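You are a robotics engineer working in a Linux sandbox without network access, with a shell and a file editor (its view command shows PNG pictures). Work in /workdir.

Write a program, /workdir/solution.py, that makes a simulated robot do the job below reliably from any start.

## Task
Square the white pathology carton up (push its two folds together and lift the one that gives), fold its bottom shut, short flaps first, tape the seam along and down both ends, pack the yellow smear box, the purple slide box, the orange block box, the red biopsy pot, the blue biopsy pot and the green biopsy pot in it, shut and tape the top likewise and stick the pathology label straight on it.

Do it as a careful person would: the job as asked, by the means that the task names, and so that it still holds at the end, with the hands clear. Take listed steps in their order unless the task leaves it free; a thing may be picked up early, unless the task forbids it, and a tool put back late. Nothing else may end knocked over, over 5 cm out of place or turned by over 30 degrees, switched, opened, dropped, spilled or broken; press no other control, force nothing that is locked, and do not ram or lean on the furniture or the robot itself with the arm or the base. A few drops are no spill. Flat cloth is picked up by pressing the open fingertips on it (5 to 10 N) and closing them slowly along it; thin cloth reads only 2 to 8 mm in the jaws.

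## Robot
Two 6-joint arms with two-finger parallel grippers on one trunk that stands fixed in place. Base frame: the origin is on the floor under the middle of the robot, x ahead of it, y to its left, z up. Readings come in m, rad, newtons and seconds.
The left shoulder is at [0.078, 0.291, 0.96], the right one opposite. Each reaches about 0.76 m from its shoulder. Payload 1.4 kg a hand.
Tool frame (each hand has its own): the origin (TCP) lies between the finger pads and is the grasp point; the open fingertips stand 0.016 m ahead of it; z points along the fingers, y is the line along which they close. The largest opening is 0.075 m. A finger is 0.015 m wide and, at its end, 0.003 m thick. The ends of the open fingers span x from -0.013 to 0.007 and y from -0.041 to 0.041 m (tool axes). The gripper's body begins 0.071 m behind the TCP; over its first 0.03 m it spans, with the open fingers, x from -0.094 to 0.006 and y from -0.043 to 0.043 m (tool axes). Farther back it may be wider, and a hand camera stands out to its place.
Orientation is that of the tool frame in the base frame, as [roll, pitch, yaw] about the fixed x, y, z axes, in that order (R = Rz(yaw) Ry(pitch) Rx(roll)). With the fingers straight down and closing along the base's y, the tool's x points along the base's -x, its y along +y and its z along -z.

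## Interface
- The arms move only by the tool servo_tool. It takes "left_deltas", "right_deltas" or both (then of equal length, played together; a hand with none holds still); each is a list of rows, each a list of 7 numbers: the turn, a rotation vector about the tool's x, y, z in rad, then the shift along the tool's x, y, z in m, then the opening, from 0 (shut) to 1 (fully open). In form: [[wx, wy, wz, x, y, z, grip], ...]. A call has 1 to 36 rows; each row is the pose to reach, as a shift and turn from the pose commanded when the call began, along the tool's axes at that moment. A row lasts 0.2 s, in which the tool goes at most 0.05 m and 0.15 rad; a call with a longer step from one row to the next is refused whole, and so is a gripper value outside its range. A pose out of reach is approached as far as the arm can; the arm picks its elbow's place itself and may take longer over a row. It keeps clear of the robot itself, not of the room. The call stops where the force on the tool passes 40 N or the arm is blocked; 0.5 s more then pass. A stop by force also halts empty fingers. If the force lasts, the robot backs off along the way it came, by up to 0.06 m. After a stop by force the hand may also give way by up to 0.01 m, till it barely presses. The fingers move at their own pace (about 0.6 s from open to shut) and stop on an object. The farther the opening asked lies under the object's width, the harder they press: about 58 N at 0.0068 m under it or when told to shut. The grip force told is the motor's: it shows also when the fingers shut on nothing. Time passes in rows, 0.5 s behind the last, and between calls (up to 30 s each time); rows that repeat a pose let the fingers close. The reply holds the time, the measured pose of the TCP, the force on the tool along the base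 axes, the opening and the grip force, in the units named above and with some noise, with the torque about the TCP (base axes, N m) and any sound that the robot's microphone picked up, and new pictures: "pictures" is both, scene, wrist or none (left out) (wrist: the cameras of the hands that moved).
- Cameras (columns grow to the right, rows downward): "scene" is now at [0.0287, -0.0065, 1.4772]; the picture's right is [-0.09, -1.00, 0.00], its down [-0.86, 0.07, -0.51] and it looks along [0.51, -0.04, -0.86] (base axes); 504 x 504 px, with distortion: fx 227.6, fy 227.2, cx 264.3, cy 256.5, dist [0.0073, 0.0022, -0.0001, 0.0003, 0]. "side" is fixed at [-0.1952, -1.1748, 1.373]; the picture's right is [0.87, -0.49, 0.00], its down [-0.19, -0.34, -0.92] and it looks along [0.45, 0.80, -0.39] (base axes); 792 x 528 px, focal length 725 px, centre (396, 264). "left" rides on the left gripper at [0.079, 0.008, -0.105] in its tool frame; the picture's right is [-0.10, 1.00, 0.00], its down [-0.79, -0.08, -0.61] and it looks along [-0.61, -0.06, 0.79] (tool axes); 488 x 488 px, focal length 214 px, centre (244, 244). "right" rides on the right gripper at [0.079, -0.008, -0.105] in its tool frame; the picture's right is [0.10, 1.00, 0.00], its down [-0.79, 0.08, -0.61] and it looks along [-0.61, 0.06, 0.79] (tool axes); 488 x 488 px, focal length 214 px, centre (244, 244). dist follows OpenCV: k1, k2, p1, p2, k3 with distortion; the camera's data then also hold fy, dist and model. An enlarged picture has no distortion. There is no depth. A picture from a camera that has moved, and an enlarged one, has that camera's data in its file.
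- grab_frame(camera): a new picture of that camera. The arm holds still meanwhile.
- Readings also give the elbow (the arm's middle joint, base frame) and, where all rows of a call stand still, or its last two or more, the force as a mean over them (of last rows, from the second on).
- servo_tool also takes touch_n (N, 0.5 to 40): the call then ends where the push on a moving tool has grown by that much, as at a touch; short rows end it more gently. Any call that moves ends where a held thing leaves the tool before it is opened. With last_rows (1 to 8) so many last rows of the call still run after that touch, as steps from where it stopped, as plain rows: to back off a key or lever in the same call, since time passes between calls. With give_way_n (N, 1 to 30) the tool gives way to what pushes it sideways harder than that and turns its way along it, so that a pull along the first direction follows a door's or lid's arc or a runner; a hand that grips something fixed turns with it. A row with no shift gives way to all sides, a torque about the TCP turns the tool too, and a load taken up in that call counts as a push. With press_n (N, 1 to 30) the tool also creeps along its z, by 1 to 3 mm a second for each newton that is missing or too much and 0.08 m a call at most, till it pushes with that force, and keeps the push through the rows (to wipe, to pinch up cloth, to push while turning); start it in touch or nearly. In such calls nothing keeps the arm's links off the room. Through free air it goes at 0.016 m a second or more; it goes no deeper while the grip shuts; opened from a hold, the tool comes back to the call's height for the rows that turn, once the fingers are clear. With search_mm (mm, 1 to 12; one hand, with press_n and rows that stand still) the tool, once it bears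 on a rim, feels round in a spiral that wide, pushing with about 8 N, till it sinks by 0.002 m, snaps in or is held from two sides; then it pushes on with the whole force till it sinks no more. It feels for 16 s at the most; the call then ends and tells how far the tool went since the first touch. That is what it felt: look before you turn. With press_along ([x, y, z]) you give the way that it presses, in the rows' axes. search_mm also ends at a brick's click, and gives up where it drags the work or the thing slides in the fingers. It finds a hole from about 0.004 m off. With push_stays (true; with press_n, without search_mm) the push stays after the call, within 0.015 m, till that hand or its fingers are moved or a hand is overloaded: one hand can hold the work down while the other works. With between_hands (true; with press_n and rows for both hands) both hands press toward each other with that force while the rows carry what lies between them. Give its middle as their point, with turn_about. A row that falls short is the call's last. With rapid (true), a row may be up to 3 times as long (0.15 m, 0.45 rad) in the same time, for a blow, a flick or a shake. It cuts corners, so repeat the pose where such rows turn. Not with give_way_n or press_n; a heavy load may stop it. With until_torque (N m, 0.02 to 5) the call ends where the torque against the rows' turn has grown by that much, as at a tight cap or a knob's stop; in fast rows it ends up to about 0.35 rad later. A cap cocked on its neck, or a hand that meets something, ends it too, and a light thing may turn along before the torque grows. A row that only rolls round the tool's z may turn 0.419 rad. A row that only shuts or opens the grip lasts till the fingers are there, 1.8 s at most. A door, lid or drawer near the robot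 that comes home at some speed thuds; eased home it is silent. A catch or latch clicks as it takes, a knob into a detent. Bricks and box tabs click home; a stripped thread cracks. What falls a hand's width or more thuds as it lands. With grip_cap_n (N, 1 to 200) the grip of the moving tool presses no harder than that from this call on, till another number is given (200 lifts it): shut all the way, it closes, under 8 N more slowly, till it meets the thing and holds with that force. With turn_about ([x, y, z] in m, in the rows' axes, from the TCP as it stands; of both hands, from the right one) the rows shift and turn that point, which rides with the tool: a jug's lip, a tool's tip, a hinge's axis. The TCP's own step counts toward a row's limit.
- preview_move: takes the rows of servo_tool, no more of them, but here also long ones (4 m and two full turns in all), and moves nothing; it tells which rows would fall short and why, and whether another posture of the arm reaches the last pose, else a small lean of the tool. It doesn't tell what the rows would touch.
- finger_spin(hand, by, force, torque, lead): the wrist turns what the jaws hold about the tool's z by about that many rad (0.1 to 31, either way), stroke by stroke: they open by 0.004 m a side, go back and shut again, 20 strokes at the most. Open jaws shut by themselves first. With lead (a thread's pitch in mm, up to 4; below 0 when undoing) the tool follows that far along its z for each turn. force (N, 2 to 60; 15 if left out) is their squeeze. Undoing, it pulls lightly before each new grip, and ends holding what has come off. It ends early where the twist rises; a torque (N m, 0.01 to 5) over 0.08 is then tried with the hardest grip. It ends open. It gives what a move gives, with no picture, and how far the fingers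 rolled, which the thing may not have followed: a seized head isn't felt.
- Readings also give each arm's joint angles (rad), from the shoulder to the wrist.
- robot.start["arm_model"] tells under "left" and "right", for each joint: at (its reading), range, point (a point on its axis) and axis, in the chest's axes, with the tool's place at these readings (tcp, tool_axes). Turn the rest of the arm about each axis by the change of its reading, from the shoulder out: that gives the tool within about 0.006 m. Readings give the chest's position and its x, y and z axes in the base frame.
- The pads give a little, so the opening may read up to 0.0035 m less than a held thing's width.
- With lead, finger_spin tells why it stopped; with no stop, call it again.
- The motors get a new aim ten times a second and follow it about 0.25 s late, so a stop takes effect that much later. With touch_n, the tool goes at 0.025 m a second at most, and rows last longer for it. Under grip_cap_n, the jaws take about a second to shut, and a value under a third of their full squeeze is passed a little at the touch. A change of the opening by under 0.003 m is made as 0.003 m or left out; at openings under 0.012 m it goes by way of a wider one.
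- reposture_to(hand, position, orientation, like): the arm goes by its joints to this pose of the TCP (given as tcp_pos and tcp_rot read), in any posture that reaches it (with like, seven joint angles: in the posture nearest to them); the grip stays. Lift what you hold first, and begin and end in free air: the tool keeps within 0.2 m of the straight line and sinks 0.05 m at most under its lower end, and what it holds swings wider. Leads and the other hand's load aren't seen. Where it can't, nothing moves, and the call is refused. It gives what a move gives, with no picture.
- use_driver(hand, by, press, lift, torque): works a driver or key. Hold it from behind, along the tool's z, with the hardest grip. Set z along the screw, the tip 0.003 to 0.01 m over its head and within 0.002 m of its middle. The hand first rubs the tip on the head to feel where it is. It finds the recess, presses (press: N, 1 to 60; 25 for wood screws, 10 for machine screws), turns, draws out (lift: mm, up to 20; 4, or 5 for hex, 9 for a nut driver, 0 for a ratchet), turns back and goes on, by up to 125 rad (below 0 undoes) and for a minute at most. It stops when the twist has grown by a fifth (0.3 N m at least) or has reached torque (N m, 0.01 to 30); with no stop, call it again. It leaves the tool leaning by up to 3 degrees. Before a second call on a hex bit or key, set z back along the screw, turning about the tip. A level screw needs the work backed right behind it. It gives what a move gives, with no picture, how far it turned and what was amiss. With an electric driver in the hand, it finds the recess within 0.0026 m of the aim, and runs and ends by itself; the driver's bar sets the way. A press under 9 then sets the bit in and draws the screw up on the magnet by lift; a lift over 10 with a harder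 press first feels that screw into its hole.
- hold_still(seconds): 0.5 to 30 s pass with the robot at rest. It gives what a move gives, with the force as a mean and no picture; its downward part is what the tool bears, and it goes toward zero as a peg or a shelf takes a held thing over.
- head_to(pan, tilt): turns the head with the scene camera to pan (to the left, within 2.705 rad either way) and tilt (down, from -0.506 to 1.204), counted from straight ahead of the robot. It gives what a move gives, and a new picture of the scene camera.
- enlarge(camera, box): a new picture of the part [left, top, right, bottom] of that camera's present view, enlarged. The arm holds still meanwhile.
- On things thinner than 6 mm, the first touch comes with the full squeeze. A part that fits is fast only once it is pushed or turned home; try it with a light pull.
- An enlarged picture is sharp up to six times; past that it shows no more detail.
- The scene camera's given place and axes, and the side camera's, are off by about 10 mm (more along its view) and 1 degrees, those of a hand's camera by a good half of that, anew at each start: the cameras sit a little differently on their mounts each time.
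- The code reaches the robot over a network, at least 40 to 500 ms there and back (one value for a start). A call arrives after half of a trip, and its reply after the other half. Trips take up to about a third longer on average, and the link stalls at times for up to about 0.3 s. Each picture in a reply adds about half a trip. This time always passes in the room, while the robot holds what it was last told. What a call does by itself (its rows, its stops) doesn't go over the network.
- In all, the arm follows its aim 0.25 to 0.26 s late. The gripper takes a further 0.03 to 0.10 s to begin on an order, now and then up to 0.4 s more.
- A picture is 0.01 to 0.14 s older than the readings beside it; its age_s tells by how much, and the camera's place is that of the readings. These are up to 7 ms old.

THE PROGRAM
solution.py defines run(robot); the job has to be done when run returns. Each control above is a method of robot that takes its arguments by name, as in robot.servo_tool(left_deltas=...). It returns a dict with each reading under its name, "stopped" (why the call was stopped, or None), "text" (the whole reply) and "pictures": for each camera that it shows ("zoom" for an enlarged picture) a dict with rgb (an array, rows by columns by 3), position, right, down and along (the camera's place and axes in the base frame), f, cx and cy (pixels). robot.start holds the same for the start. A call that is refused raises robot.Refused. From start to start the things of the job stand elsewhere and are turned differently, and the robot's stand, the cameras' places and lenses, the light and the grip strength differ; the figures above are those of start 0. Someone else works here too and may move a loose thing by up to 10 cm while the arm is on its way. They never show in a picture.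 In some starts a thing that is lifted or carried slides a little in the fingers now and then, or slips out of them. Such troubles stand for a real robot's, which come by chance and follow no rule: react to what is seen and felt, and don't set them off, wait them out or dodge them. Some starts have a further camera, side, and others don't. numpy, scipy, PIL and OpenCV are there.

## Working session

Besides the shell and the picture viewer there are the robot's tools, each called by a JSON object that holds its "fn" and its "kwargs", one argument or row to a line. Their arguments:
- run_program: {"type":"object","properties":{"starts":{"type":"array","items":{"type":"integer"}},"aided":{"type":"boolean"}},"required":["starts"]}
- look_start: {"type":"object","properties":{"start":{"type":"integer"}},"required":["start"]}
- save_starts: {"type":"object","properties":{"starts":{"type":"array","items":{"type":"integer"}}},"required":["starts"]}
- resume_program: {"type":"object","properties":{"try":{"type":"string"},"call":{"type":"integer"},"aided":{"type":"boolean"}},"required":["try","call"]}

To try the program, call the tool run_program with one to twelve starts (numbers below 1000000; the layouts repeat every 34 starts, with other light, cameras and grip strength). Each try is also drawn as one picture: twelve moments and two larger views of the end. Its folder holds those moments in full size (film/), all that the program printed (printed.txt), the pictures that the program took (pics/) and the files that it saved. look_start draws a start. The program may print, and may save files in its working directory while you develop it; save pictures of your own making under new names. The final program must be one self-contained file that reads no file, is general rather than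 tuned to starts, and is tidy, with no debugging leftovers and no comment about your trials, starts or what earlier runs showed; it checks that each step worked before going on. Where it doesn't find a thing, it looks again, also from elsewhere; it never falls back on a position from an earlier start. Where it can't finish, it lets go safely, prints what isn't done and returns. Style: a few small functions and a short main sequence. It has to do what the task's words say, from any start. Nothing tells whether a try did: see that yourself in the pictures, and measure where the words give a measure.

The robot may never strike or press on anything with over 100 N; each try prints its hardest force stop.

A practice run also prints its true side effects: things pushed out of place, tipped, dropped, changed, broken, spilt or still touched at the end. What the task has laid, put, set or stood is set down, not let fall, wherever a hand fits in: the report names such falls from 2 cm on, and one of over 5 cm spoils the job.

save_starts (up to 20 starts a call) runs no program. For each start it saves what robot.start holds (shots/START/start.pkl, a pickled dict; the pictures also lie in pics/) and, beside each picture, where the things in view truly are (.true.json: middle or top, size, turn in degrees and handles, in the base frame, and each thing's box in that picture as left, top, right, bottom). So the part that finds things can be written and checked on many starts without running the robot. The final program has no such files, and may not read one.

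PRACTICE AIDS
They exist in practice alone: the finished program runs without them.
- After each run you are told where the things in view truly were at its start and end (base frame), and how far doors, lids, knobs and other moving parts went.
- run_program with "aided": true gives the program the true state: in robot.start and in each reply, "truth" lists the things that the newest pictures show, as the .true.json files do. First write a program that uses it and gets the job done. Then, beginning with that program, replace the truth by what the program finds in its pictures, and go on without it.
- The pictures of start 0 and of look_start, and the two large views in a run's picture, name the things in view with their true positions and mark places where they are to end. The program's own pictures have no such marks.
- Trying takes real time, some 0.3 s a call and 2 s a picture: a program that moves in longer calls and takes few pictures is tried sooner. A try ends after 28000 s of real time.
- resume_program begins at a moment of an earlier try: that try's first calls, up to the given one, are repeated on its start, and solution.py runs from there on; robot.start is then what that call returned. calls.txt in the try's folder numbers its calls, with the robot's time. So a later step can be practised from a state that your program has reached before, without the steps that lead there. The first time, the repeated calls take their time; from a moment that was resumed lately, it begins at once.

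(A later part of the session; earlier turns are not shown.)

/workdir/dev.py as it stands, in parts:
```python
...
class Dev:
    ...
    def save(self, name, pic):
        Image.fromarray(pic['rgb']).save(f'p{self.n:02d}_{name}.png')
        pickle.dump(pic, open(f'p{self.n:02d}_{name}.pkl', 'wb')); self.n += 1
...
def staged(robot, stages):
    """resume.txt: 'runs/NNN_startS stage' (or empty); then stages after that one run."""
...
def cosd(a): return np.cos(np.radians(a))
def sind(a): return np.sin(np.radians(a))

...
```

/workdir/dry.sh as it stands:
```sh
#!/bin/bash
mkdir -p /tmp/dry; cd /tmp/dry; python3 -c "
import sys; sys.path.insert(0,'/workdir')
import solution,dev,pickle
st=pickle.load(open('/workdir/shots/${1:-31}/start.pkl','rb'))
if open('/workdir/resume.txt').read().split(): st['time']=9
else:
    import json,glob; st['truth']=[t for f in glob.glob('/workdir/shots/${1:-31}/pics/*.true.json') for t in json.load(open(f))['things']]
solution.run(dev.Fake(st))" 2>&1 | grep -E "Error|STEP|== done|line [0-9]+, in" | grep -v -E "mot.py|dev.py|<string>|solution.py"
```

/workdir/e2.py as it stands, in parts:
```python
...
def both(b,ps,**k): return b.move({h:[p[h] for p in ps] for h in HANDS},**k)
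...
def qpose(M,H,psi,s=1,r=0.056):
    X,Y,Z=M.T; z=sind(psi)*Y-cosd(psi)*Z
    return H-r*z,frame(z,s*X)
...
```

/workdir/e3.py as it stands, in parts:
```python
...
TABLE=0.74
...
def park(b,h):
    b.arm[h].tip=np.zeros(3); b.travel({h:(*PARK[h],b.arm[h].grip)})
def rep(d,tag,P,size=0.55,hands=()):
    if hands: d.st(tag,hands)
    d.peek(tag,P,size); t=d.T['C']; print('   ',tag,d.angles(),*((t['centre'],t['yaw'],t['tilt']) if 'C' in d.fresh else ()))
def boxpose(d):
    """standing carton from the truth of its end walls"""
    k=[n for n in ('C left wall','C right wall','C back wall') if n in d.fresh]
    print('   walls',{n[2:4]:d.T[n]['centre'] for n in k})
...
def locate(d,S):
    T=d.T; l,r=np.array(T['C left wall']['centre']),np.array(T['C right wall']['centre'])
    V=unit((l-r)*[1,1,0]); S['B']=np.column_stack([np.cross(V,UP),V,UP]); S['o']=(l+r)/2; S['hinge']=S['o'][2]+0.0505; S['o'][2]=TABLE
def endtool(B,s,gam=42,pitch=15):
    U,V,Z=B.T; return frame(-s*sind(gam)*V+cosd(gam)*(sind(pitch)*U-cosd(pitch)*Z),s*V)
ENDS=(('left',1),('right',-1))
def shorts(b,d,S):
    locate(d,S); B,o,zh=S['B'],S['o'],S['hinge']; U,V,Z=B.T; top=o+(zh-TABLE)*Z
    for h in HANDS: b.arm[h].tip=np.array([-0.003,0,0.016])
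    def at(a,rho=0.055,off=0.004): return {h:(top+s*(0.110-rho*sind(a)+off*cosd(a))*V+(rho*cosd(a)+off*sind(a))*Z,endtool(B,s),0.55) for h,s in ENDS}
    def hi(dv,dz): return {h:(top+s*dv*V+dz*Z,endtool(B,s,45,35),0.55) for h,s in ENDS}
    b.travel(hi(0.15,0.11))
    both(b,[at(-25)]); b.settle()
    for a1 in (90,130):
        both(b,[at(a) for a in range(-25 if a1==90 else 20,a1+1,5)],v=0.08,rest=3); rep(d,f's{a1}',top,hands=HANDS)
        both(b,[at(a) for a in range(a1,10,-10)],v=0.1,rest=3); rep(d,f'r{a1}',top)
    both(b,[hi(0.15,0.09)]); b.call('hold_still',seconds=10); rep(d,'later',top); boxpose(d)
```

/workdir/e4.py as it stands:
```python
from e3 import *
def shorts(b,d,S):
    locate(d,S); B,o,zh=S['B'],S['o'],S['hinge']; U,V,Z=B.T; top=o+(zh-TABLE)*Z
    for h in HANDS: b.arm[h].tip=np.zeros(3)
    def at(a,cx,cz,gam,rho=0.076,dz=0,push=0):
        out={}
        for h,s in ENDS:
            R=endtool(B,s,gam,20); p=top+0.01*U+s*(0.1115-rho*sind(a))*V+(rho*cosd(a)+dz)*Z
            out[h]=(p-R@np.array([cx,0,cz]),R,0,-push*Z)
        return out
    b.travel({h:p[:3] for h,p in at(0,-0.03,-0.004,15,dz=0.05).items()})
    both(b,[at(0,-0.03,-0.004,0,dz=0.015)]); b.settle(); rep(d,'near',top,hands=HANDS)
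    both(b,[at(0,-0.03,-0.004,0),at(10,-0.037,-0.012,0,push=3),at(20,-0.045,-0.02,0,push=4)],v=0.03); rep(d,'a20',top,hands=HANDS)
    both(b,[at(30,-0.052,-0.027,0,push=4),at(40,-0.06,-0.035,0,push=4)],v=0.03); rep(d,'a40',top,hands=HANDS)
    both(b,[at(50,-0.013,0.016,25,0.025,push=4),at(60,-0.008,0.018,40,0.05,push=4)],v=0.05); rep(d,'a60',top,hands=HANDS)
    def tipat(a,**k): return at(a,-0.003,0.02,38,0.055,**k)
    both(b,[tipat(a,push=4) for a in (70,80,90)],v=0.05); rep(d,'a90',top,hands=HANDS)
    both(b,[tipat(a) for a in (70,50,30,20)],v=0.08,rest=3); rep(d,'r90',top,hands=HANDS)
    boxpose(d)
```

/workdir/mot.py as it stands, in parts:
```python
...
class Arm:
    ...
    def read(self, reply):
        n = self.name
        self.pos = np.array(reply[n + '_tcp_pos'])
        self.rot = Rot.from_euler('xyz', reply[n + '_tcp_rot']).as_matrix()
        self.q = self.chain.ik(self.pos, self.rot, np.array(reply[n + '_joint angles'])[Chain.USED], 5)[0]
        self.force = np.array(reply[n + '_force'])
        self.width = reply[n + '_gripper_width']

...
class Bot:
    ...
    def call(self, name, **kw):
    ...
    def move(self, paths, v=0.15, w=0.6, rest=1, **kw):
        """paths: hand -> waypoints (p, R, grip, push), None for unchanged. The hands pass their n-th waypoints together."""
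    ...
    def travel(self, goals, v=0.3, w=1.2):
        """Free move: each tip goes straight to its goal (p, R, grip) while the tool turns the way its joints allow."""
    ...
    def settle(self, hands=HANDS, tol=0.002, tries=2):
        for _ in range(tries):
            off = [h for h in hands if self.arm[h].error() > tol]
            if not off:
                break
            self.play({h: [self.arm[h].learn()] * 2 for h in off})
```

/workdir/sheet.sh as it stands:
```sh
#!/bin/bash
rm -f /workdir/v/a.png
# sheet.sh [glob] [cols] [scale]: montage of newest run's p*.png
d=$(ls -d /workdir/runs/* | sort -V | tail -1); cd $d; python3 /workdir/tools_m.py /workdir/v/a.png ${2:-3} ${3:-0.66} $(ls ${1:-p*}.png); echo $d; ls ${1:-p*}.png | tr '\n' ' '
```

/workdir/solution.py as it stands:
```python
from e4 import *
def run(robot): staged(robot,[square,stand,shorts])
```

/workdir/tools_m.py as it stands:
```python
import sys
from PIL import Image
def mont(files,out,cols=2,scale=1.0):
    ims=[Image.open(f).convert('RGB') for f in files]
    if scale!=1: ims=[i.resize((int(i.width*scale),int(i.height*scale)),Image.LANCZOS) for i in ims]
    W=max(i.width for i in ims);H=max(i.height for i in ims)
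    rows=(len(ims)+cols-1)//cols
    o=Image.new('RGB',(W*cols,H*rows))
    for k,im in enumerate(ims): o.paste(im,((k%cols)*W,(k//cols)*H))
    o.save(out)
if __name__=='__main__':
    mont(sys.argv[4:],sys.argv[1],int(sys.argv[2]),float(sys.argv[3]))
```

```bash
cd /workdir; ls -la runs/042_start31 runs/041_start31 | head -50; cat runs/041_start31/solution.py 2>/dev/null; ls -la *.py
```

```text
runs/041_start31:
total 13204
drwxr-xr-x  4 agent agent    4096 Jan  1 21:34 .
drwxr-xr-x 48 agent agent    4096 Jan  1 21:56 ..
-rw-r--r--  1 agent agent    1144 Jan  1  1970 calls.txt
-rw-r--r--  1 agent agent 3461487 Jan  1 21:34 ck_shorts.pkl
drwxr-xr-x  2 agent agent    4096 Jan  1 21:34 film
-rw-r--r--  1 agent agent  922919 Jan  1  1970 film.png
-rw-r--r--  1 agent agent 1255048 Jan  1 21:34 p00_s90.pkl
-rw-r--r--  1 agent agent  559039 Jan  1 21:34 p00_s90.png
-rw-r--r--  1 agent agent 1255048 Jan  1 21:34 p01_r90.pkl
-rw-r--r--  1 agent agent  554319 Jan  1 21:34 p01_r90.png
-rw-r--r--  1 agent agent 1255048 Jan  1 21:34 p02_s130.pkl
-rw-r--r--  1 agent agent  568121 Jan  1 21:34 p02_s130.png
-rw-r--r--  1 agent agent 1255048 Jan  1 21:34 p03_r130.pkl
-rw-r--r--  1 agent agent  563519 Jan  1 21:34 p03_r130.png
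-rw-r--r--  1 agent agent 1255048 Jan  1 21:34 p04_later.pkl
-rw-r--r--  1 agent agent  557507 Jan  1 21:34 p04_later.png
drwxr-xr-x  2 agent agent    4096 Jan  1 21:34 pics
-rw-r--r--  1 agent agent     760 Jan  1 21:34 printed.txt
-rw-r--r--  1 agent agent     111 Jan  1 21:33 solution.py

runs/042_start31:
total 680
drwxr-xr-x  4 agent agent   4096 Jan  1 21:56 .
drwxr-xr-x 48 agent agent   4096 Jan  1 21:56 ..
-rw-r--r--  1 agent agent    837 Jan  1  1970 calls.txt
drwxr-xr-x  2 agent agent   4096 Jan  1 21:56 film
-rw-r--r--  1 agent agent 663708 Jan  1  1970 film.png
drwxr-xr-x  2 agent agent   4096 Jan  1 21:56 pics
-rw-r--r--  1 agent agent    545 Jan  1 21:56 printed.txt
-rw-r--r--  1 agent agent     69 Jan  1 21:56 solution.py
import sys; sys.path.insert(0,'/workdir')
from e3 import *
def run(robot): staged(robot,[square,stand,shorts])
-rw-r--r-- 1 agent agent 4910 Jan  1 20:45 dev.py
-rw-r--r-- 1 agent agent 8286 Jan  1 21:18 e1.py
-rw-r--r-- 1 agent agent 8139 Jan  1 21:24 e2.py
-rw-r--r-- 1 agent agent 2679 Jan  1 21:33 e3.py
-rw-r--r-- 1 agent agent 1191 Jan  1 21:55 e4.py
-rw-r--r-- 1 agent agent 2852 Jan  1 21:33 kin.py
-rw-r--r-- 1 agent agent 7068 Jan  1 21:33 mot.py
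-rw-r--r-- 1 agent agent  512 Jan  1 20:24 off.py
-rw-r--r-- 1 agent agent  325 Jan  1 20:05 rect.py
-rw-r--r-- 1 agent agent   69 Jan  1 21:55 solution.py
-rw-r--r-- 1 agent agent  540 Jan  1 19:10 tools_m.py
```

```bash
cd /workdir; cat > use.sh <<'E'
#!/bin/bash
# use.sh module "stage,stage" ["runs/NNN_startS stage"|-] [start]: write dev stub, set resume, dry-run
cat > /workdir/solution.py <<F
import sys; sys.path.insert(0,'/workdir')
from $1 import *
def run(robot): staged(robot,[$2])
F
if [ "$3" = "-" ]; then : > /workdir/resume.txt; elif [ -n "$3" ]; then echo "$3" > /workdir/resume.txt; fi
cat /workdir/resume.txt; /workdir/dry.sh $4
E
chmod +x use.sh; ./use.sh e4 square,stand,shorts
```

```text
runs/038_start31 stand== done shorts call 54 t 82.0
```

{"fn": "resume_program", "kwargs": {
  "try": "runs/038_start31",
  "call": 41,
  "aided": true
}}

```text
start 31: the program ran to its end; ended at 104 s after 15 calls; force stops 0; side effects: lab carton right bottom is still touched; lab carton left bottom is still touched; picture: runs/043_start31/film.png
truly, at the start (base frame, m): white pathology carton middle [0.418, -0.034, 0.742], turned -77.0 degrees; yellow smear box middle [0.347, 0.215, 0.755], turned 24.0 degrees; white pathology carton inside top [0.375, -0.044, 0.818], turned -77.0 degrees; purple slide box middle [0.283, 0.373, 0.759], turned 25.0 degrees; orange block box middle [0.315, 0.294, 0.761], turned 18.0 degrees; red biopsy pot middle [0.371, 0.408, 0.765], turned 22.0 degrees; blue biopsy pot middle [0.403, 0.33, 0.765], turned 22.0 degrees; green biopsy pot middle [0.435, 0.251, 0.765], turned 22.0 degrees; pathology label middle [0.34, -0.571, 0.815], turned -72.0 degrees; specimen tray middle [0.352, 0.309, 0.746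], turned 22.0 degrees; white pathology carton left bottom flap middle [0.328, -0.019, 0.748], turned to 0.0 degrees (shut 90.0, open 0.0); white pathology carton front bottom flap middle [0.332, -0.054, 0.742], turned to 0.0 degrees (shut 90.0, open 0.0); white pathology carton left wall middle [0.41, 0.0, 0.748], turned to 2.0 degrees (shut 90.0, open 0.0); white pathology carton back bottom flap middle [0.366, -0.2, 0.751], turned to 0.0 degrees (shut 90.0, open 0.0); white pathology carton back wall middle [0.453, -0.18, 0.751], turned to 178.0 degrees (shut 90.0, open 0.0); white pathology carton left top flap middle [0.493, 0.02, 0.748], turned to 0.0 degrees (shut 90.0, open 0.0)
truly, at the end (base frame, m): white pathology carton middle [0.348, -0.024, 0.867], turned -50.0 degrees; yellow smear box middle [0.347, 0.215, 0.755], turned 24.0 degrees; white pathology carton inside top [0.408, 0.025, 0.912], turned -50.0 degrees; purple slide box middle [0.283, 0.373, 0.759], turned 25.0 degrees; orange block box middle [0.315, 0.294, 0.761], turned 18.0 degrees; red biopsy pot middle [0.371, 0.408, 0.765], turned 22.0 degrees; blue biopsy pot middle [0.403, 0.33, 0.765], turned 22.0 degrees; green biopsy pot middle [0.435, 0.251, 0.765], turned 22.0 degrees; pathology label middle [0.34, -0.571, 0.815], turned -72.0 degrees; white pathology carton left bottom flap middle [0.351, 0.087, 0.952], turned to 3.4 degrees (shut 90.0, open 0.0); white pathology carton right bottom flap middle [0.492, -0.084, 0.951], turned to 0.5 degrees (shut 90.0, open 0.0); white pathology carton left wall middle [0.349, 0.089, 0.867], turned to 69.9 degrees (shut 90.0, open 0.0); white pathology carton right wall middle [0.491, -0.084, 0.866], turned to 69.9 degrees (shut 90.0, open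 0.0); white pathology carton front bottom flap middle [0.349, -0.024, 0.956], turned to 0.0 degrees (shut 90.0, open 0.0); white pathology carton back bottom flap middle [0.49, 0.027, 0.955], turned to 5.8 degrees (shut 90.0, open 0.0); white pathology carton back wall middle [0.492, 0.029, 0.867], turned to 110.1 degrees (shut 90.0, open 0.0)
truly, parts that move: white pathology carton left bottom flap turns from 90 (shut) to 0 (open) degrees: 0 at the start, 0 to 3.4 on the way, 3.4 at the end; white pathology carton front bottom flap turns from 90 (shut) to 0 (open) degrees: 0 at the start, 0 to 0 on the way, 0 at the end; white pathology carton left wall turns from 90 (shut) to 0 (open) degrees: 2 at the start, 2 to 85.9 on the way, 69.9 at the end; white pathology carton back bottom flap turns from 90 (shut) to 0 (open) degrees: 0 at the start, 0 to 5.9 on the way, 5.8 at the end; white pathology carton back wall turns from 90 (shut) to 0 (open) degrees: 178 at the start, 94.1 to 178 on the way, 110.1 at the end; white pathology carton left top flap turns from 90 (shut) to 0 (open) degrees: 0 at the start, 0 to 0 on the way, 0 at the end; white pathology carton right bottom flap turns from 90 (shut) to 0 (open) degrees: -0 at the start, -0 to 2.1 on the way, 0.5 at the end; white pathology carton right wall turns from 90 (shut) to 0 (open) degrees: 85.9 at the start, 69.9 to 85.9 on the way, 69.9 at the end
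near | l [362 129 1005] e[-1 1 1] r[0 0 0] F[0 0 0] | r [469 -133 1003] e[1 0 -1] r[0 0 0] F[0 0 1] 
    near bbf=6 bw=94 fbf=0 lbf=0 lw=86 rbf=-0 rw=86 [0.332, -0.03, 0.866] -68.0 90
a20 | l [370 122 983] e[-2 1 14] r[-1 -1 0] F[2 0 -9] | r [470 -132 978] e[0 -11 9] r[0 -1 -1] F[0 2 -5] 
    a20 bbf=6 bw=94 fbf=0 lbf=3 lw=86 rbf=2 rw=86 [0.336, -0.029, 0.866] -68.0 90
a40 | l [389 129 979] e[10 14 37] r[2 -6 1] F[2 -2 -15] | r [490 -123 975] e[18 -11 34] r[1 -7 -3] F[-1 3 -9] 
    a40 bbf=6 bw=94 fbf=0 lbf=3 lw=86 rbf=2 rw=86 [0.355, -0.021, 0.864] -68.0 90
a60 | l [386 115 971] e[7 39 21] r[6 -3 7] F[10 -12 -19] | r [474 -116 954] e[31 -32 5] r[-5 -6 -5] F[-3 7 -6] 
    a60 bbf=6 bw=95 fbf=0 lbf=3 lw=85 rbf=2 rw=85 [0.343, -0.026, 0.866] -68.0 90
a90 | l [406 115 966] e[23 54 36] r[7 -6 11] F[8 -15 -19] | r [487 -118 953] e[51 -47 24] r[-4 -10 -9] F[-2 14 -14] 
    a90 bbf=6 bw=96 fbf=0 lbf=3 lw=84 rbf=2 rw=84 [0.357, -0.022, 0.865] -71.0 91
r90 | l [363 105 974] e[-7 10 -7] r[2 2 1] F[2 -2 -1] | r [453 -112 986] e[3 -8 5] r[-1 -1 -2] F[0 2 -2] 
    r90 bbf=6 bw=110 fbf=0 lbf=3 lw=70 rbf=0 rw=70 [0.348, -0.024, 0.867] -50.0 90
   walls {'le': [0.349, 0.089, 0.867], 'ri': [0.491, -0.084, 0.866], 'ba': [0.492, 0.029, 0.867]}
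== done shorts call 56 t 103.9
```

```bash
cd /workdir; ./sheet.sh "p*" 3 0.6
```

```text
/workdir/runs/043_start31
p00_near.png p01_a20.png p02_a40.png p03_a60.png p04_a90.png p05_r90.png 
```

View /workdir/v/a.png

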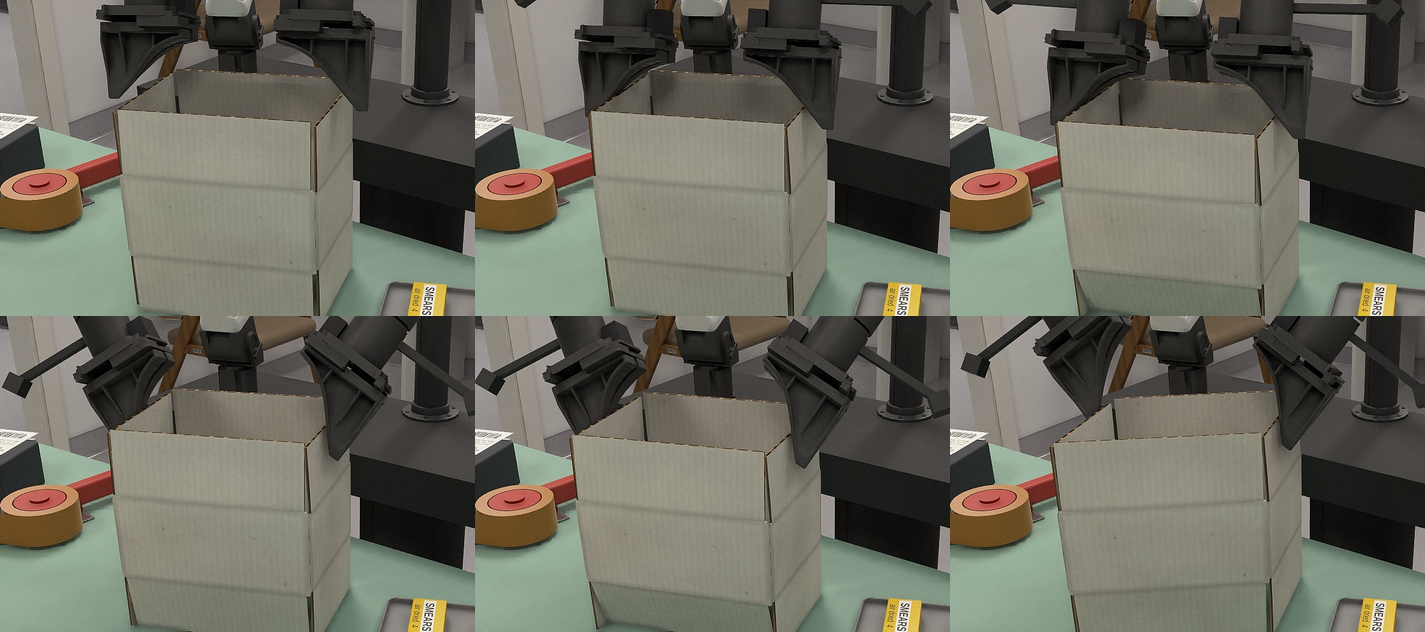

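```bash
cd /workdir; cat runs/038_start31/printed.txt | tail -12; cat runs/037*/printed.txt | tail -16; python3 -c "
import json,glob
for f in glob.glob('shots/31/pics/*scene*.true.json'):
    for t in json.load(open(f))['things']:
        if 'carton' in t['name']: print({k:v for k,v in t.items() if k!='box'})
"
```

```text
over | r [410 -8 1055] e[-3 1 -1] r[0 0 0] F[0 -1 -1] 
    over bbf=-1 bw=96 fbf=0 lbf=0 lw=84 rbf=-0 rw=84 [0.303, -0.035, 0.885] -72.0 70
down | r [474 15 989] e[-11 -1 10] r[0 1 0] F[4 1 -3] 
    down bbf=20 bw=93 fbf=0 lbf=0 lw=87 rbf=-0 rw=87 [0.346, -0.025, 0.868] -71.0 90
    free bbf=6 bw=94 fbf=0 lbf=0 lw=86 rbf=-0 rw=86 [0.332, -0.03, 0.866] -68.0 90
   walls {'le': [0.363, 0.097, 0.866], 'ri': [0.447, -0.11, 0.866], 'ba': [0.478, 0.018, 0.866]}
== done stand call 41 t 82.0
open | r [333 -49 925] e[-3 0 -2] r[1 0 0] F[1 0 -1] 
    bbf=0 btf=0 bw=94 fbf=0 lbf=0 lw=86 rbf=-0 rw=86 [0.428, -0.025, 0.742] -79.0 0
shut | r [334 -48 930] e[-1 1 4] r[0 -1 0] F[2 0 -2] 
    bbf=-11 btf=0 bw=95 fbf=0 lbf=0 lw=85 rbf=-0 rw=85 [0.432, -0.022, 0.746] -80.0 5
0.0107 17.4
up0.05 | r [337 -45 982] e[1 4 5] r[1 -1 0] F[0 -1 -2] 
    bbf=-14 bw=98 fbf=0 lbf=0 lw=82 rbf=-0 rw=82 [0.388, -0.021, 0.776] -82.0 19
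up0.1 | r [333 -50 1018] e[-2 -1 -8] r[-1 1 1] F[-1 -1 1] 
    bbf=-4 bw=98 fbf=0 lbf=0 lw=82 rbf=-0 rw=82 [0.342, -0.037, 0.813] -80.0 33
up0.15 | r [334 -50 1068] e[-2 -1 -8] r[-1 1 1] F[-1 -1 1] 
    bbf=-4 bw=98 fbf=0 lbf=0 lw=82 rbf=-0 rw=82 [0.341, -0.038, 0.862] -80.0 33
[np.float64(-4.6), np.float64(-6.9), np.float64(-6.7), np.float64(3.0)]
pitch15 | r [325 -49 1065] e[-3 2 -3] r[0 0 0] F[0 -1 0] 
    bbf=-4 bw=98 fbf=0 lbf=0 lw=82 rbf=-0 rw=82 [0.205, -0.054, 0.898] -81.0 72
== done qtest call 45 t 85.8
{'name': 'white pathology carton', 'centre': [0.418, -0.034, 0.742], 'size': [0.22, 0.101, 0.004], 'yaw': -77.0, 'tilt': 0, 'foot_top_z': [0.74, 0.743]}
{'name': 'white pathology carton inside', 'top': [0.375, -0.044, 0.818], 'size': [0.208, 0.138], 'yaw': -77.0}
{'name': 'white pathology carton left bottom flap', 'centre': [0.328, -0.019, 0.748], 'handles': [[0.304, -0.049, 0.749]], 'moves': 'turns', 'axis': [0.23, -0.97, 0.03], 'pivot': [0.365, -0.01, 0.748], 'now': 0.0, 'shut_open': [90.0, 0.0]}
{'name': 'white pathology carton front bottom flap', 'centre': [0.332, -0.054, 0.742], 'handles': [[0.295, -0.026, 0.742]], 'moves': 'turns', 'axis': [-0.23, 0.97, 0.0], 'pivot': [0.369, -0.045, 0.742], 'now': 0.0, 'shut_open': [90.0, 0.0]}
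{'name': 'white pathology carton left wall', 'centre': [0.41, 0.0, 0.748], 'moves': 'turns', 'axis': [-0.97, -0.23, 0.0], 'pivot': [0.427, -0.073, 0.749], 'now': 2.0, 'shut_open': [90.0, 0.0]}
{'name': 'white pathology carton back bottom flap', 'centre': [0.366, -0.2, 0.751], 'handles': [[0.345, -0.242, 0.751]], 'moves': 'turns', 'axis': [0.23, -0.97, 0.0], 'pivot': [0.403, -0.191, 0.751], 'now': 0.0, 'shut_open': [90.0, 0.0]}
{'name': 'white pathology carton back wall', 'centre': [0.453, -0.18, 0.751], 'moves': 'turns', 'axis': [-0.97, -0.23, 0.0], 'pivot': [0.478, -0.287, 0.749], 'now': 178.0, 'shut_open': [90.0, 0.0]}
{'name': 'white pathology carton left top flap', 'centre': [0.493, 0.02, 0.748], 'handles': [[0.522, 0.027, 0.748]], 'moves': 'turns', 'axis': [-0.23, 0.97, -0.03], 'pivot': [0.456, 0.011, 0.748], 'now': 0.0, 'shut_open': [90.0, 0.0]}
```

```bash
cd /workdir; python3 -c "
from PIL import Image
a=Image.open('runs/043_start31/p00_near.png'); print(a.size)
b=Image.open('runs/043_start31/p02_a40.png')
o=Image.new('RGB',(1500,700))
o.paste(a.crop((160,90,620,330)).resize((750,391),Image.LANCZOS),(0,0)); o.paste(b.crop((160,90,620,330)).resize((750,391),Image.LANCZOS),(750,0))
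o.crop((0,0,1500,391)).save('v/a.png')"
```

```text
(792, 528)
```

View /workdir/v/a.png

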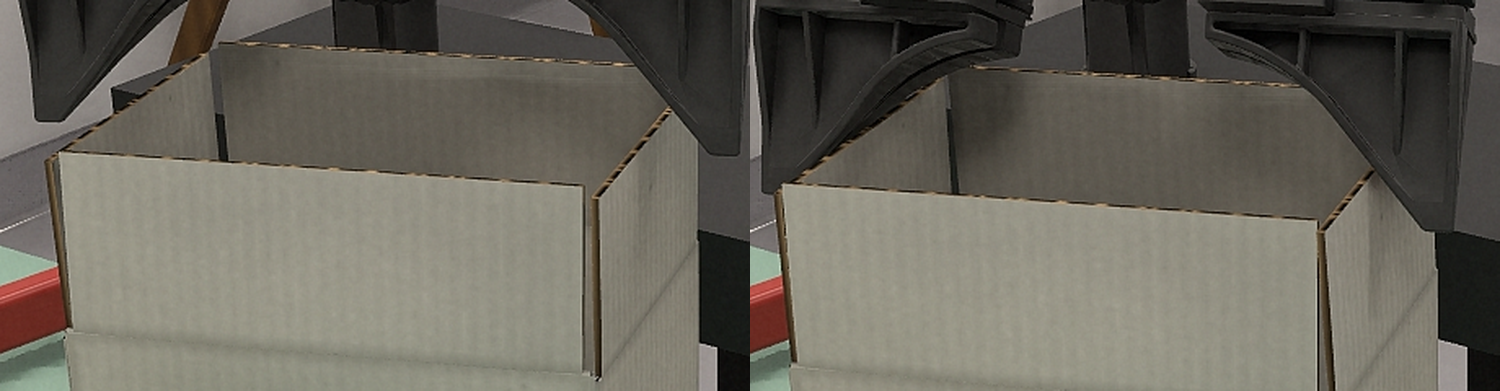

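```bash
cd /workdir
cat > e4.py <<'E'
from e3 import *
def stand(b,d,S):
    M,c=S['M'],S['c']; X,Y,Z=M.T; h='right'; a=b.arm[h]; a.tip=np.zeros(3)
    park(b,'left')
    H=c-0.0505*Y+0.0765*Z
    p,R=qpose(M,H,55)
    b.travel({h:(p-0.05*Y+0.08*UP,R,1)})
    b.move({h:[(p-0.05*Y-0.025*UP,R,1)]}); b.settle([h]); b.move({h:[(p-0.025*UP,),(p,)]},v=0.06)
    b.go(h,g=0,rest=7,grip_cap_n=20)
    M1=Rz(-90+20); c1=np.array([0.45,0.0,TABLE]); Y1=M1[:,1]; psi=20; r=0.068
    def at(dl,up=0): return qpose(M1,c1-0.0765*Y1+(0.153*cosd(dl)-(0.177+r)*sind(dl))*Y1+((0.177+r)*cosd(dl)+0.153*sind(dl)+up)*UP,psi+(psi-dl)*0.25,r=0)
    b.move({h:[(p+0.11*UP,),at(psi,0.03)]},v=0.12); rep(d,'over',c1+0.13*UP,hands=[h])
    b.move({h:[at(psi,-0.002)]},v=0.04); rep(d,'touch',c1+0.13*UP,hands=[h])
    b.go(h,g=0.4,rest=2,grip_cap_n=200)
    b.move({h:[at(dl,-0.005) for dl in (15,8,0)]},v=0.06); rep(d,'down',c1+0.13*UP,hands=[h])
    b.go(h,a.p-0.06*a.R[:,2],g=0.6); rep(d,'free',c1+0.13*UP); boxpose(d)
def shorts(b,d,S):
    locate(d,S); B,o,zh=S['B'],S['o'],S['hinge']; U,V,Z=B.T; top=o+(zh-TABLE)*Z
    for h in HANDS: b.arm[h].tip=np.array([-0.003,0,0.016])
    def at(a,rho=0.055,off=0.004): return {h:(top+s*(0.110-rho*sind(a)+off*cosd(a))*V+(rho*cosd(a)+off*sind(a))*Z,endtool(B,s,42,20),0) for h,s in ENDS}
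    def hi(dv,dz): return {h:(top+s*dv*V+dz*Z,endtool(B,s,45,35),0) for h,s in ENDS}
    b.travel(hi(0.15,0.11))
    both(b,[at(-25)]); b.settle(); a0=-25
    for a1 in (20,50,90):
        both(b,[at(a) for a in range(a0,a1+1,5)],v=0.05,rest=3); rep(d,f's{a1}',top,hands=HANDS); a0=a1
    both(b,[at(a) for a in range(a1,10,-10)],v=0.1,rest=3); rep(d,f'r{a1}',top)
    both(b,[at(a) for a in range(20,131,10)],v=0.08,rest=3); rep(d,f's130',top,hands=HANDS)
    both(b,[at(a) for a in range(130,30,-10)],v=0.1,rest=3); rep(d,f'r130',top)
    both(b,[hi(0.15,0.11)]); b.call('hold_still',seconds=10); rep(d,'later',top); boxpose(d)
E
./use.sh e4 square,stand,shorts "runs/021_start31 square"
```

```text
runs/021_start31 square
  File "/workdir/e4.py", line 16, in stand
    raise ValueError(f'{self.name} cannot reach {np.round(p, 3)} {np.round(q, 2)} {miss:.3f}')
ValueError: right cannot reach [0.51  0.022 1.007] [ 0.74  0.98  0.35  1.39  1.73 -1.21] 0.006
```

```bash
cd /workdir; sed -i 's/c1=np.array(\[0.45,0.0,TABLE\])/c1=np.array([0.425,-0.01,TABLE])/' e4.py; ./use.sh e4 square,stand,shorts
```

```text
runs/021_start31 square
== done stand call 41 t 55.2
== done shorts call 58 t 55.2
```

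{"fn": "resume_program", "kwargs": {
  "try": "runs/021_start31",
  "call": 27,
  "aided": true
}}

```text
start 31: the program ran to its end; ended at 130 s after 35 calls; force stops 0; side effects: none; picture: runs/044_start31/film.png
truly, at the start (base frame, m): white pathology carton middle [0.418, -0.034, 0.742], turned -77.0 degrees; yellow smear box middle [0.347, 0.215, 0.755], turned 24.0 degrees; white pathology carton inside top [0.375, -0.044, 0.818], turned -77.0 degrees; purple slide box middle [0.283, 0.373, 0.759], turned 25.0 degrees; orange block box middle [0.315, 0.294, 0.761], turned 18.0 degrees; red biopsy pot middle [0.371, 0.408, 0.765], turned 22.0 degrees; blue biopsy pot middle [0.403, 0.33, 0.765], turned 22.0 degrees; green biopsy pot middle [0.435, 0.251, 0.765], turned 22.0 degrees; pathology label middle [0.34, -0.571, 0.815], turned -72.0 degrees; specimen tray middle [0.352, 0.309, 0.746], turned 22.0 degrees; white pathology carton left bottom flap middle [0.328, -0.019, 0.748], turned to 0.0 degrees (shut 90.0, open 0.0); white pathology carton front bottom flap middle [0.332, -0.054, 0.742], turned to 0.0 degrees (shut 90.0, open 0.0); white pathology carton left wall middle [0.41, 0.0, 0.748], turned to 2.0 degrees (shut 90.0, open 0.0); white pathology carton back bottom flap middle [0.366, -0.2, 0.751], turned to 0.0 degrees (shut 90.0, open 0.0); white pathology carton back wall middle [0.453, -0.18, 0.751], turned to 178.0 degrees (shut 90.0, open 0.0); white pathology carton left top flap middle [0.493, 0.02, 0.748], turned to 0.0 degrees (shut 90.0, open 0.0)
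truly, at the end (base frame, m): white pathology carton middle [0.412, -0.085, 0.866], turned 11.0 degrees; yellow smear box middle [0.347, 0.215, 0.755], turned 24.0 degrees; white pathology carton inside top [0.397, -0.009, 0.911], turned 11.0 degrees; purple slide box middle [0.283, 0.373, 0.759], turned 25.0 degrees; orange block box middle [0.315, 0.294, 0.761], turned 18.0 degrees; red biopsy pot middle [0.371, 0.408, 0.765], turned 22.0 degrees; blue biopsy pot middle [0.403, 0.33, 0.765], turned 22.0 degrees; green biopsy pot middle [0.435, 0.251, 0.765], turned 22.0 degrees; pathology label middle [0.34, -0.571, 0.815], turned -72.0 degrees; white pathology carton front bottom flap middle [0.412, -0.085, 0.955], turned to -1.0 degrees (shut 90.0, open 0.0); white pathology carton back bottom flap middle [0.477, 0.055, 0.955], turned to -0.8 degrees (shut 90.0, open 0.0); white pathology carton left bottom flap middle [0.336, -0.036, 0.951], turned to 1.3 degrees (shut 90.0, open 0.0); white pathology carton right bottom flap middle [0.552, 0.006, 0.951], turned to 3.8 degrees (shut 90.0, open 0.0); white pathology carton back wall middle [0.477, 0.054, 0.866], turned to 127.3 degrees (shut 90.0, open 0.0); white pathology carton left wall middle [0.335, -0.036, 0.866], turned to 52.7 degrees (shut 90.0, open 0.0); white pathology carton right wall middle [0.554, 0.006, 0.866], turned to 52.7 degrees (shut 90.0, open 0.0)
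truly, parts that move: white pathology carton left bottom flap turns from 90 (shut) to 0 (open) degrees: 0 at the start, 0 to 14.3 on the way, 1.3 at the end; white pathology carton front bottom flap turns from 90 (shut) to 0 (open) degrees: 0 at the start, -10.5 to 0 on the way, -1 at the end; white pathology carton left wall turns from 90 (shut) to 0 (open) degrees: 2 at the start, 2 to 88.5 on the way, 52.7 at the end; white pathology carton back bottom flap turns from 90 (shut) to 0 (open) degrees: 0 at the start, -12 to 4.2 on the way, -0.8 at the end; white pathology carton back wall turns from 90 (shut) to 0 (open) degrees: 178 at the start, 91.5 to 178 on the way, 127.3 at the end; white pathology carton left top flap turns from 90 (shut) to 0 (open) degrees: 0 at the start, 0 to 0 on the way, -0 at the end; white pathology carton right wall turns from 90 (shut) to 0 (open) degrees: 86.3 at the start, 22 to 88.5 on the way, 52.7 at the end; white pathology carton right bottom flap turns from 90 (shut) to 0 (open) degrees: -0 at the start, -0 to 13.9 on the way, 3.8 at the end
over | r [408 -14 1051] e[-2 2 -2] r[0 0 0] F[0 -1 -1] 
    over bbf=-1 bw=96 fbf=0 lbf=0 lw=84 rbf=-0 rw=84 [0.3, -0.041, 0.881] -72.0 70
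touch | r [410 -9 1022] e[0 6 1] r[1 0 0] F[0 -1 0] 
    touch bbf=4 bw=92 fbf=0 lbf=0 lw=88 rbf=-0 rw=88 [0.298, -0.046, 0.863] -72.0 75
down | r [494 18 986] e[-2 1 6] r[0 0 0] F[1 0 -2] 
    down bbf=1 bw=94 fbf=0 lbf=0 lw=86 rbf=-0 rw=86 [0.336, -0.034, 0.874] -72.0 93
    free bbf=0 bw=94 fbf=0 lbf=0 lw=86 rbf=-0 rw=86 [0.335, -0.035, 0.866] -71.0 90
   walls {'le': [0.374, 0.091, 0.866], 'ri': [0.445, -0.121, 0.866], 'ba': [0.483, 0.005, 0.866]}
== done stand call 43 t 86.0
s20 | l [379 87 965] e[0 12 -5] r[2 1 2] F[0 -3 -1] | r [447 -113 966] e[7 -8 -4] r[-2 -1 -1] F[-1 2 1] 
    s20 bbf=0 bw=94 fbf=0 lbf=6 lw=86 rbf=7 rw=86 [0.335, -0.034, 0.866] -71.0 90
s50 | l [385 71 944] e[-3 19 -11] r[3 1 3] F[1 -4 -1] | r [446 -95 956] e[14 -13 1] r[-3 -3 -2] F[-2 2 1] 
    s50 bbf=-6 bw=122 fbf=-3 lbf=9 lw=58 rbf=14 rw=58 [0.35, -0.029, 0.866] -47.0 90
s90 | l [401 45 934] e[9 8 14] r[0 -2 2] F[3 -5 -6] | r [464 -79 946] e[37 -11 26] r[0 -8 -3] F[-2 5 -6] 
    s90 bbf=-8 bw=144 fbf=-10 lbf=14 lw=36 rbf=12 rw=36 [0.354, -0.016, 0.866] -40.0 90
    r90 bbf=-2 bw=124 fbf=-0 lbf=2 lw=56 rbf=6 rw=56 [0.335, -0.055, 0.869] -30.0 91
s130 | l [397 39 902] e[9 -8 17] r[-3 -3 0] F[2 -1 -4] | r [438 -67 907] e[8 10 22] r[3 -3 1] F[1 1 -6] 
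    s130 bbf=-2 bw=158 fbf=-2 lbf=4 lw=22 rbf=3 rw=22 [0.329, -0.031, 0.866] -19.0 90
    r130 bbf=-1 bw=127 fbf=-1 lbf=1 lw=53 rbf=4 rw=53 [0.412, -0.085, 0.866] 11.0 90
    later bbf=-1 bw=127 fbf=-1 lbf=1 lw=53 rbf=4 rw=53 [0.412, -0.085, 0.866] 11.0 90
   walls {'le': [0.335, -0.036, 0.866], 'ri': [0.554, 0.006, 0.866], 'ba': [0.477, 0.054, 0.866]}
== done shorts call 62 t 129.0
```

```bash
cd /workdir
python3 - <<'E'
s=open('e4.py').read()
s=s[:s.index('def shorts')]+'''def shorts(b,d,S):
    locate(d,S); B,o,zh=S['B'],S['o'],S['hinge']; U,V,Z=B.T; top=o+(zh-TABLE)*Z
    for h in HANDS: b.arm[h].tip=np.array([-0.03,0,0])
    def at(a,cx,cz,gam,rho=0.076,dz=0,H=0,W=0):
        out={}
        for h,s in ENDS:
            R=endtool(B,s,gam,20); p=top+0.01*U+s*(0.1115-rho*sind(a))*V+(rho*cosd(a)+dz)*Z
            out[h]=(p-R@np.array([cx+0.03,0,cz]),R,0,-W*Z-s*H*V)
        return out
    b.travel({h:p[:3] for h,p in at(0,-0.03,-0.004,15,dz=0.05).items()})
    both(b,[at(0,-0.03,-0.004,0,dz=0.015)]); b.settle()
    both(b,[at(0,-0.03,-0.004,0),at(10,-0.037,-0.012,0,H=2,W=4),at(20,-0.045,-0.02,0,H=3,W=6)],v=0.03); rep(d,'a20',top,hands=HANDS)
    both(b,[at(30,-0.052,-0.027,0,H=3,W=6),at(40,-0.06,-0.035,0,H=3,W=6)],v=0.03); rep(d,'a40',top,hands=HANDS)
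    both(b,[at(50,-0.013,0.016,25,0.03,H=3,W=6),at(60,-0.008,0.018,40,0.055,H=3,W=6)],v=0.05); rep(d,'a60',top,hands=HANDS)
    def tipat(a,**k): return at(a,-0.003,0.02,38,0.055,**k)
    both(b,[tipat(a,W=6) for a in (70,80,90)],v=0.05); rep(d,'a90',top,hands=HANDS)
    both(b,[tipat(a) for a in (70,50,30,20)],v=0.08,rest=3); rep(d,'r90',top,hands=HANDS)
    boxpose(d)
'''
open('e4.py','w').write(s)
E
./use.sh e4 square,stand,shorts "runs/044_start31 stand"
```

```text
runs/044_start31 stand
== done shorts call 55 t 86.0
```

{"fn": "resume_program", "kwargs": {
  "try": "runs/044_start31",
  "call": 43,
  "aided": true
}}

```text
start 31: the program ran to its end; ended at 108 s after 14 calls; force stops 0; side effects: none; picture: runs/045_start31/film.png
truly, at the start (base frame, m): white pathology carton middle [0.418, -0.034, 0.742], turned -77.0 degrees; yellow smear box middle [0.347, 0.215, 0.755], turned 24.0 degrees; white pathology carton inside top [0.375, -0.044, 0.818], turned -77.0 degrees; purple slide box middle [0.283, 0.373, 0.759], turned 25.0 degrees; orange block box middle [0.315, 0.294, 0.761], turned 18.0 degrees; red biopsy pot middle [0.371, 0.408, 0.765], turned 22.0 degrees; blue biopsy pot middle [0.403, 0.33, 0.765], turned 22.0 degrees; green biopsy pot middle [0.435, 0.251, 0.765], turned 22.0 degrees; pathology label middle [0.34, -0.571, 0.815], turned -72.0 degrees; specimen tray middle [0.352, 0.309, 0.746], turned 22.0 degrees; white pathology carton left bottom flap middle [0.328, -0.019, 0.748], turned to 0.0 degrees (shut 90.0, open 0.0); white pathology carton front bottom flap middle [0.332, -0.054, 0.742], turned to 0.0 degrees (shut 90.0, open 0.0); white pathology carton left wall middle [0.41, 0.0, 0.748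], turned to 2.0 degrees (shut 90.0, open 0.0); white pathology carton back bottom flap middle [0.366, -0.2, 0.751], turned to 0.0 degrees (shut 90.0, open 0.0); white pathology carton back wall middle [0.453, -0.18, 0.751], turned to 178.0 degrees (shut 90.0, open 0.0); white pathology carton left top flap middle [0.493, 0.02, 0.748], turned to 0.0 degrees (shut 90.0, open 0.0)
truly, at the end (base frame, m): white pathology carton middle [0.316, -0.048, 0.866], turned -53.0 degrees; yellow smear box middle [0.347, 0.215, 0.755], turned 24.0 degrees; white pathology carton inside top [0.377, -0.002, 0.911], turned -53.0 degrees; purple slide box middle [0.283, 0.373, 0.759], turned 25.0 degrees; orange block box middle [0.315, 0.294, 0.761], turned 18.0 degrees; red biopsy pot middle [0.371, 0.408, 0.765], turned 22.0 degrees; blue biopsy pot middle [0.403, 0.33, 0.765], turned 22.0 degrees; green biopsy pot middle [0.435, 0.251, 0.765], turned 22.0 degrees; pathology label middle [0.34, -0.571, 0.815], turned -72.0 degrees; white pathology carton right bottom flap middle [0.448, -0.095, 0.95], turned to 17.9 degrees (shut 90.0, open 0.0); white pathology carton left bottom flap middle [0.325, 0.059, 0.948], turned to 23.2 degrees (shut 90.0, open 0.0); white pathology carton left wall middle [0.319, 0.073, 0.866], turned to 77.0 degrees (shut 90.0, open 0.0); white pathology carton right wall middle [0.453, -0.106, 0.866], turned to 77.0 degrees (shut 90.0, open 0.0); white pathology carton back bottom flap middle [0.457, 0.016, 0.955], turned to -1.6 degrees (shut 90.0, open 0.0); white pathology carton front bottom flap middle [0.315, -0.05, 0.955], turned to -3.0 degrees (shut 90.0, open 0.0); white pathology carton back wall middle [0.456, 0.015, 0.866], turned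 to 103.0 degrees (shut 90.0, open 0.0)
truly, parts that move: white pathology carton left bottom flap turns from 90 (shut) to 0 (open) degrees: 0 at the start, 0 to 46.2 on the way, 23.2 at the end; white pathology carton front bottom flap turns from 90 (shut) to 0 (open) degrees: 0 at the start, -3 to 0 on the way, -3 at the end; white pathology carton left wall turns from 90 (shut) to 0 (open) degrees: 2 at the start, 2 to 88.5 on the way, 77 at the end; white pathology carton back bottom flap turns from 90 (shut) to 0 (open) degrees: 0 at the start, -12 to 4.2 on the way, -1.6 at the end; white pathology carton back wall turns from 90 (shut) to 0 (open) degrees: 178 at the start, 91.5 to 178 on the way, 103 at the end; white pathology carton left top flap turns from 90 (shut) to 0 (open) degrees: 0 at the start, 0 to 0 on the way, -0 at the end; white pathology carton right wall turns from 90 (shut) to 0 (open) degrees: 86.3 at the start, 77 to 88.5 on the way, 77 at the end; white pathology carton right bottom flap turns from 90 (shut) to 0 (open) degrees: -0 at the start, -0 to 38.6 on the way, 17.9 at the end
a20 | l [401 71 980] e[7 -14 11] r[-3 -3 -1] F[1 0 -10] | r [456 -98 982] e[-1 7 13] r[2 -1 1] F[1 1 -9] 
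    a20 bbf=0 bw=94 fbf=0 lbf=16 lw=86 rbf=11 rw=86 [0.343, -0.032, 0.866] -71.0 90
a40 | l [405 65 940] e[4 -14 -2] r[-2 -1 -1] F[0 0 -5] | r [452 -89 945] e[-8 7 3] r[1 1 1] F[1 1 -8] 
    a40 bbf=0 bw=94 fbf=-0 lbf=46 lw=86 rbf=39 rw=86 [0.341, -0.032, 0.866] -71.0 90
a60 | l [378 77 941] e[-13 36 -30] r[9 5 4] F[3 -9 -7] | r [432 -99 949] e[3 -28 -22] r[-9 1 -4] F[-2 7 -2] 
    a60 bbf=-0 lbf=23 ltf=-0 lw=85 rbf=24 rtf=0 rw=85 [0.323, -0.034, 0.866] -69.0 90
a90 | l [401 82 936] e[7 52 -11] r[11 0 8] F[3 -10 -13] | r [444 -92 946] e[21 -31 -1] r[-6 -3 -5] F[0 8 -10] 
    a90 bbf=-0 bw=95 lbf=30 ltf=-0 lw=85 rbf=30 rw=85 [0.337, -0.029, 0.866] -69.0 90
r90 | l [373 68 987] e[-9 4 -12] r[1 2 0] F[0 0 1] | r [431 -93 997] e[-4 1 -2] r[0 0 1] F[0 -1 1] 
    r90 bbf=-2 bw=103 fbf=-3 lbf=23 lw=77 rbf=18 rw=77 [0.316, -0.048, 0.866] -53.0 90
   walls {'le': [0.319, 0.073, 0.866], 'ri': [0.453, -0.106, 0.866], 'ba': [0.456, 0.015, 0.866]}
== done shorts call 57 t 107.8
```

```bash
cd /workdir; ./sheet.sh "p*" 3 0.55
```

```text
/workdir/runs/045_start31
p00_a20.png p01_a40.png p02_a60.png p03_a90.png p04_r90.png 
```

View /workdir/v/a.png

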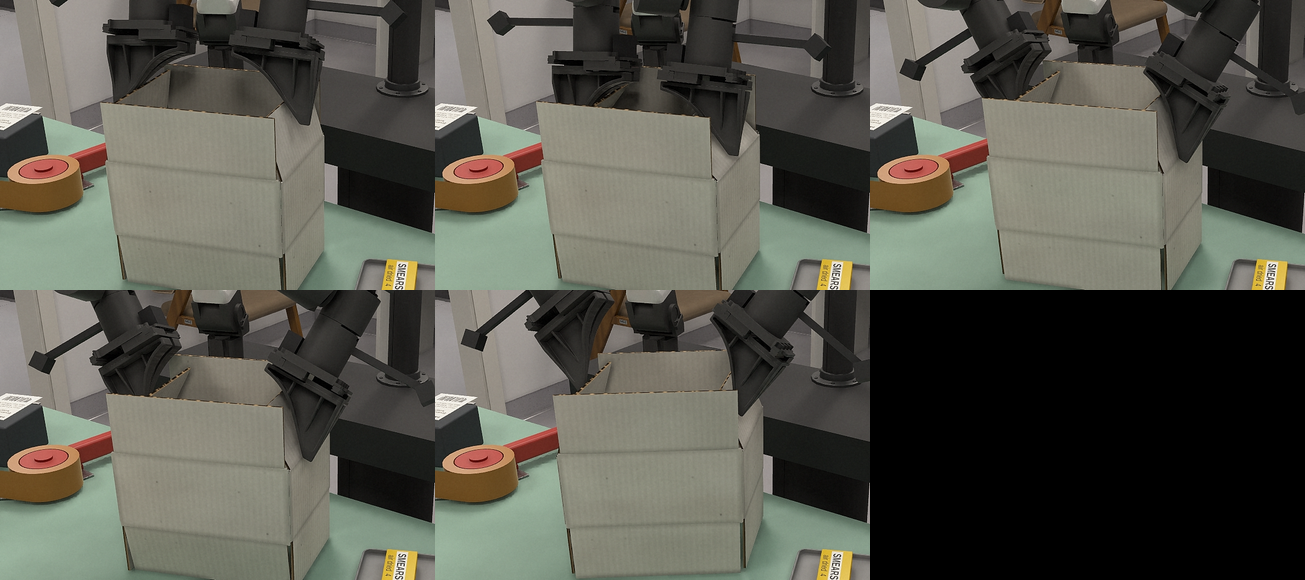

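```bash
cd /workdir
python3 - <<'E'
s=open('e4.py').read()
s=s[:s.index('def shorts')]+'''TIP=np.array([-0.0035,0,0.016])
HYP=np.array([-0.027,0,0.0])
def foldpose(H,n,R,a,c=HYP,k=1.0,dz=0):
    """H: point of the hinge, n: inward, a: flap angle"""
    along=sind(a)*n+cosd(a)*UP; out=sind(a)*UP-cosd(a)*n
    if a<=30: p=H+0.076*along+R@(TIP-c)
    else: p=H+0.056*along+(0.002+0.0095*abs(R[:,0]@out)+0.003*abs(R[:,1]@out))*out
    W=np.interp(a,[0,15,30,45,90],[3,10,8,6,6])*k; F=np.interp(a,[0,15,45,90,130],[1,2,2,0,-2])*k
    return p+dz*UP,R,0,F*n-W*UP
def shorts(b,d,S):
    locate(d,S); B,o,zh=S['B'],S['o'],S['hinge']; U,V,Z=B.T; top=o+(zh-TABLE)*Z
    for h in HANDS: b.arm[h].tip=TIP
    def at(a,**k): return {h:foldpose(top+0.005*U+s*0.1115*V,-s*V,endtool(B,s,np.interp(a,[10,30,65,130],[0,12,36,42])+k.pop('g',0),20),a,**k) for h,s in ENDS}
    b.travel({h:(p[0],endtool(B,s,15,25),0) for (h,p),s in zip(at(0,dz=0.05).items(),(1,-1))})
    both(b,[at(0,k=0,dz=0.015)]); b.settle()
    both(b,[at(a) for a in (0,8,15,22,30)],v=0.03); rep(d,'a30',top,hands=HANDS)
    both(b,[at(a) for a in (45,60)],v=0.05); rep(d,'a60',top,hands=HANDS)
    both(b,[at(a) for a in (75,90)],v=0.05); rep(d,'a90',top,hands=HANDS)
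    both(b,[at(a,k=0) for a in (70,50,40)],v=0.08,rest=3); rep(d,'r90',top)
    both(b,[at(a) for a in (70,90,105,120)],v=0.06); rep(d,'a120',top,hands=HANDS)
    both(b,[at(a,k=0) for a in (100,80,60)]+[at(60,k=0,dz=0.07)],v=0.08,rest=3); rep(d,'r120',top)
    boxpose(d)
'''
open('e4.py','w').write(s)
E
./use.sh e4 square,stand,shorts "runs/044_start31 stand"
```

```text
runs/044_start31 stand
== done shorts call 57 t 86.0
```

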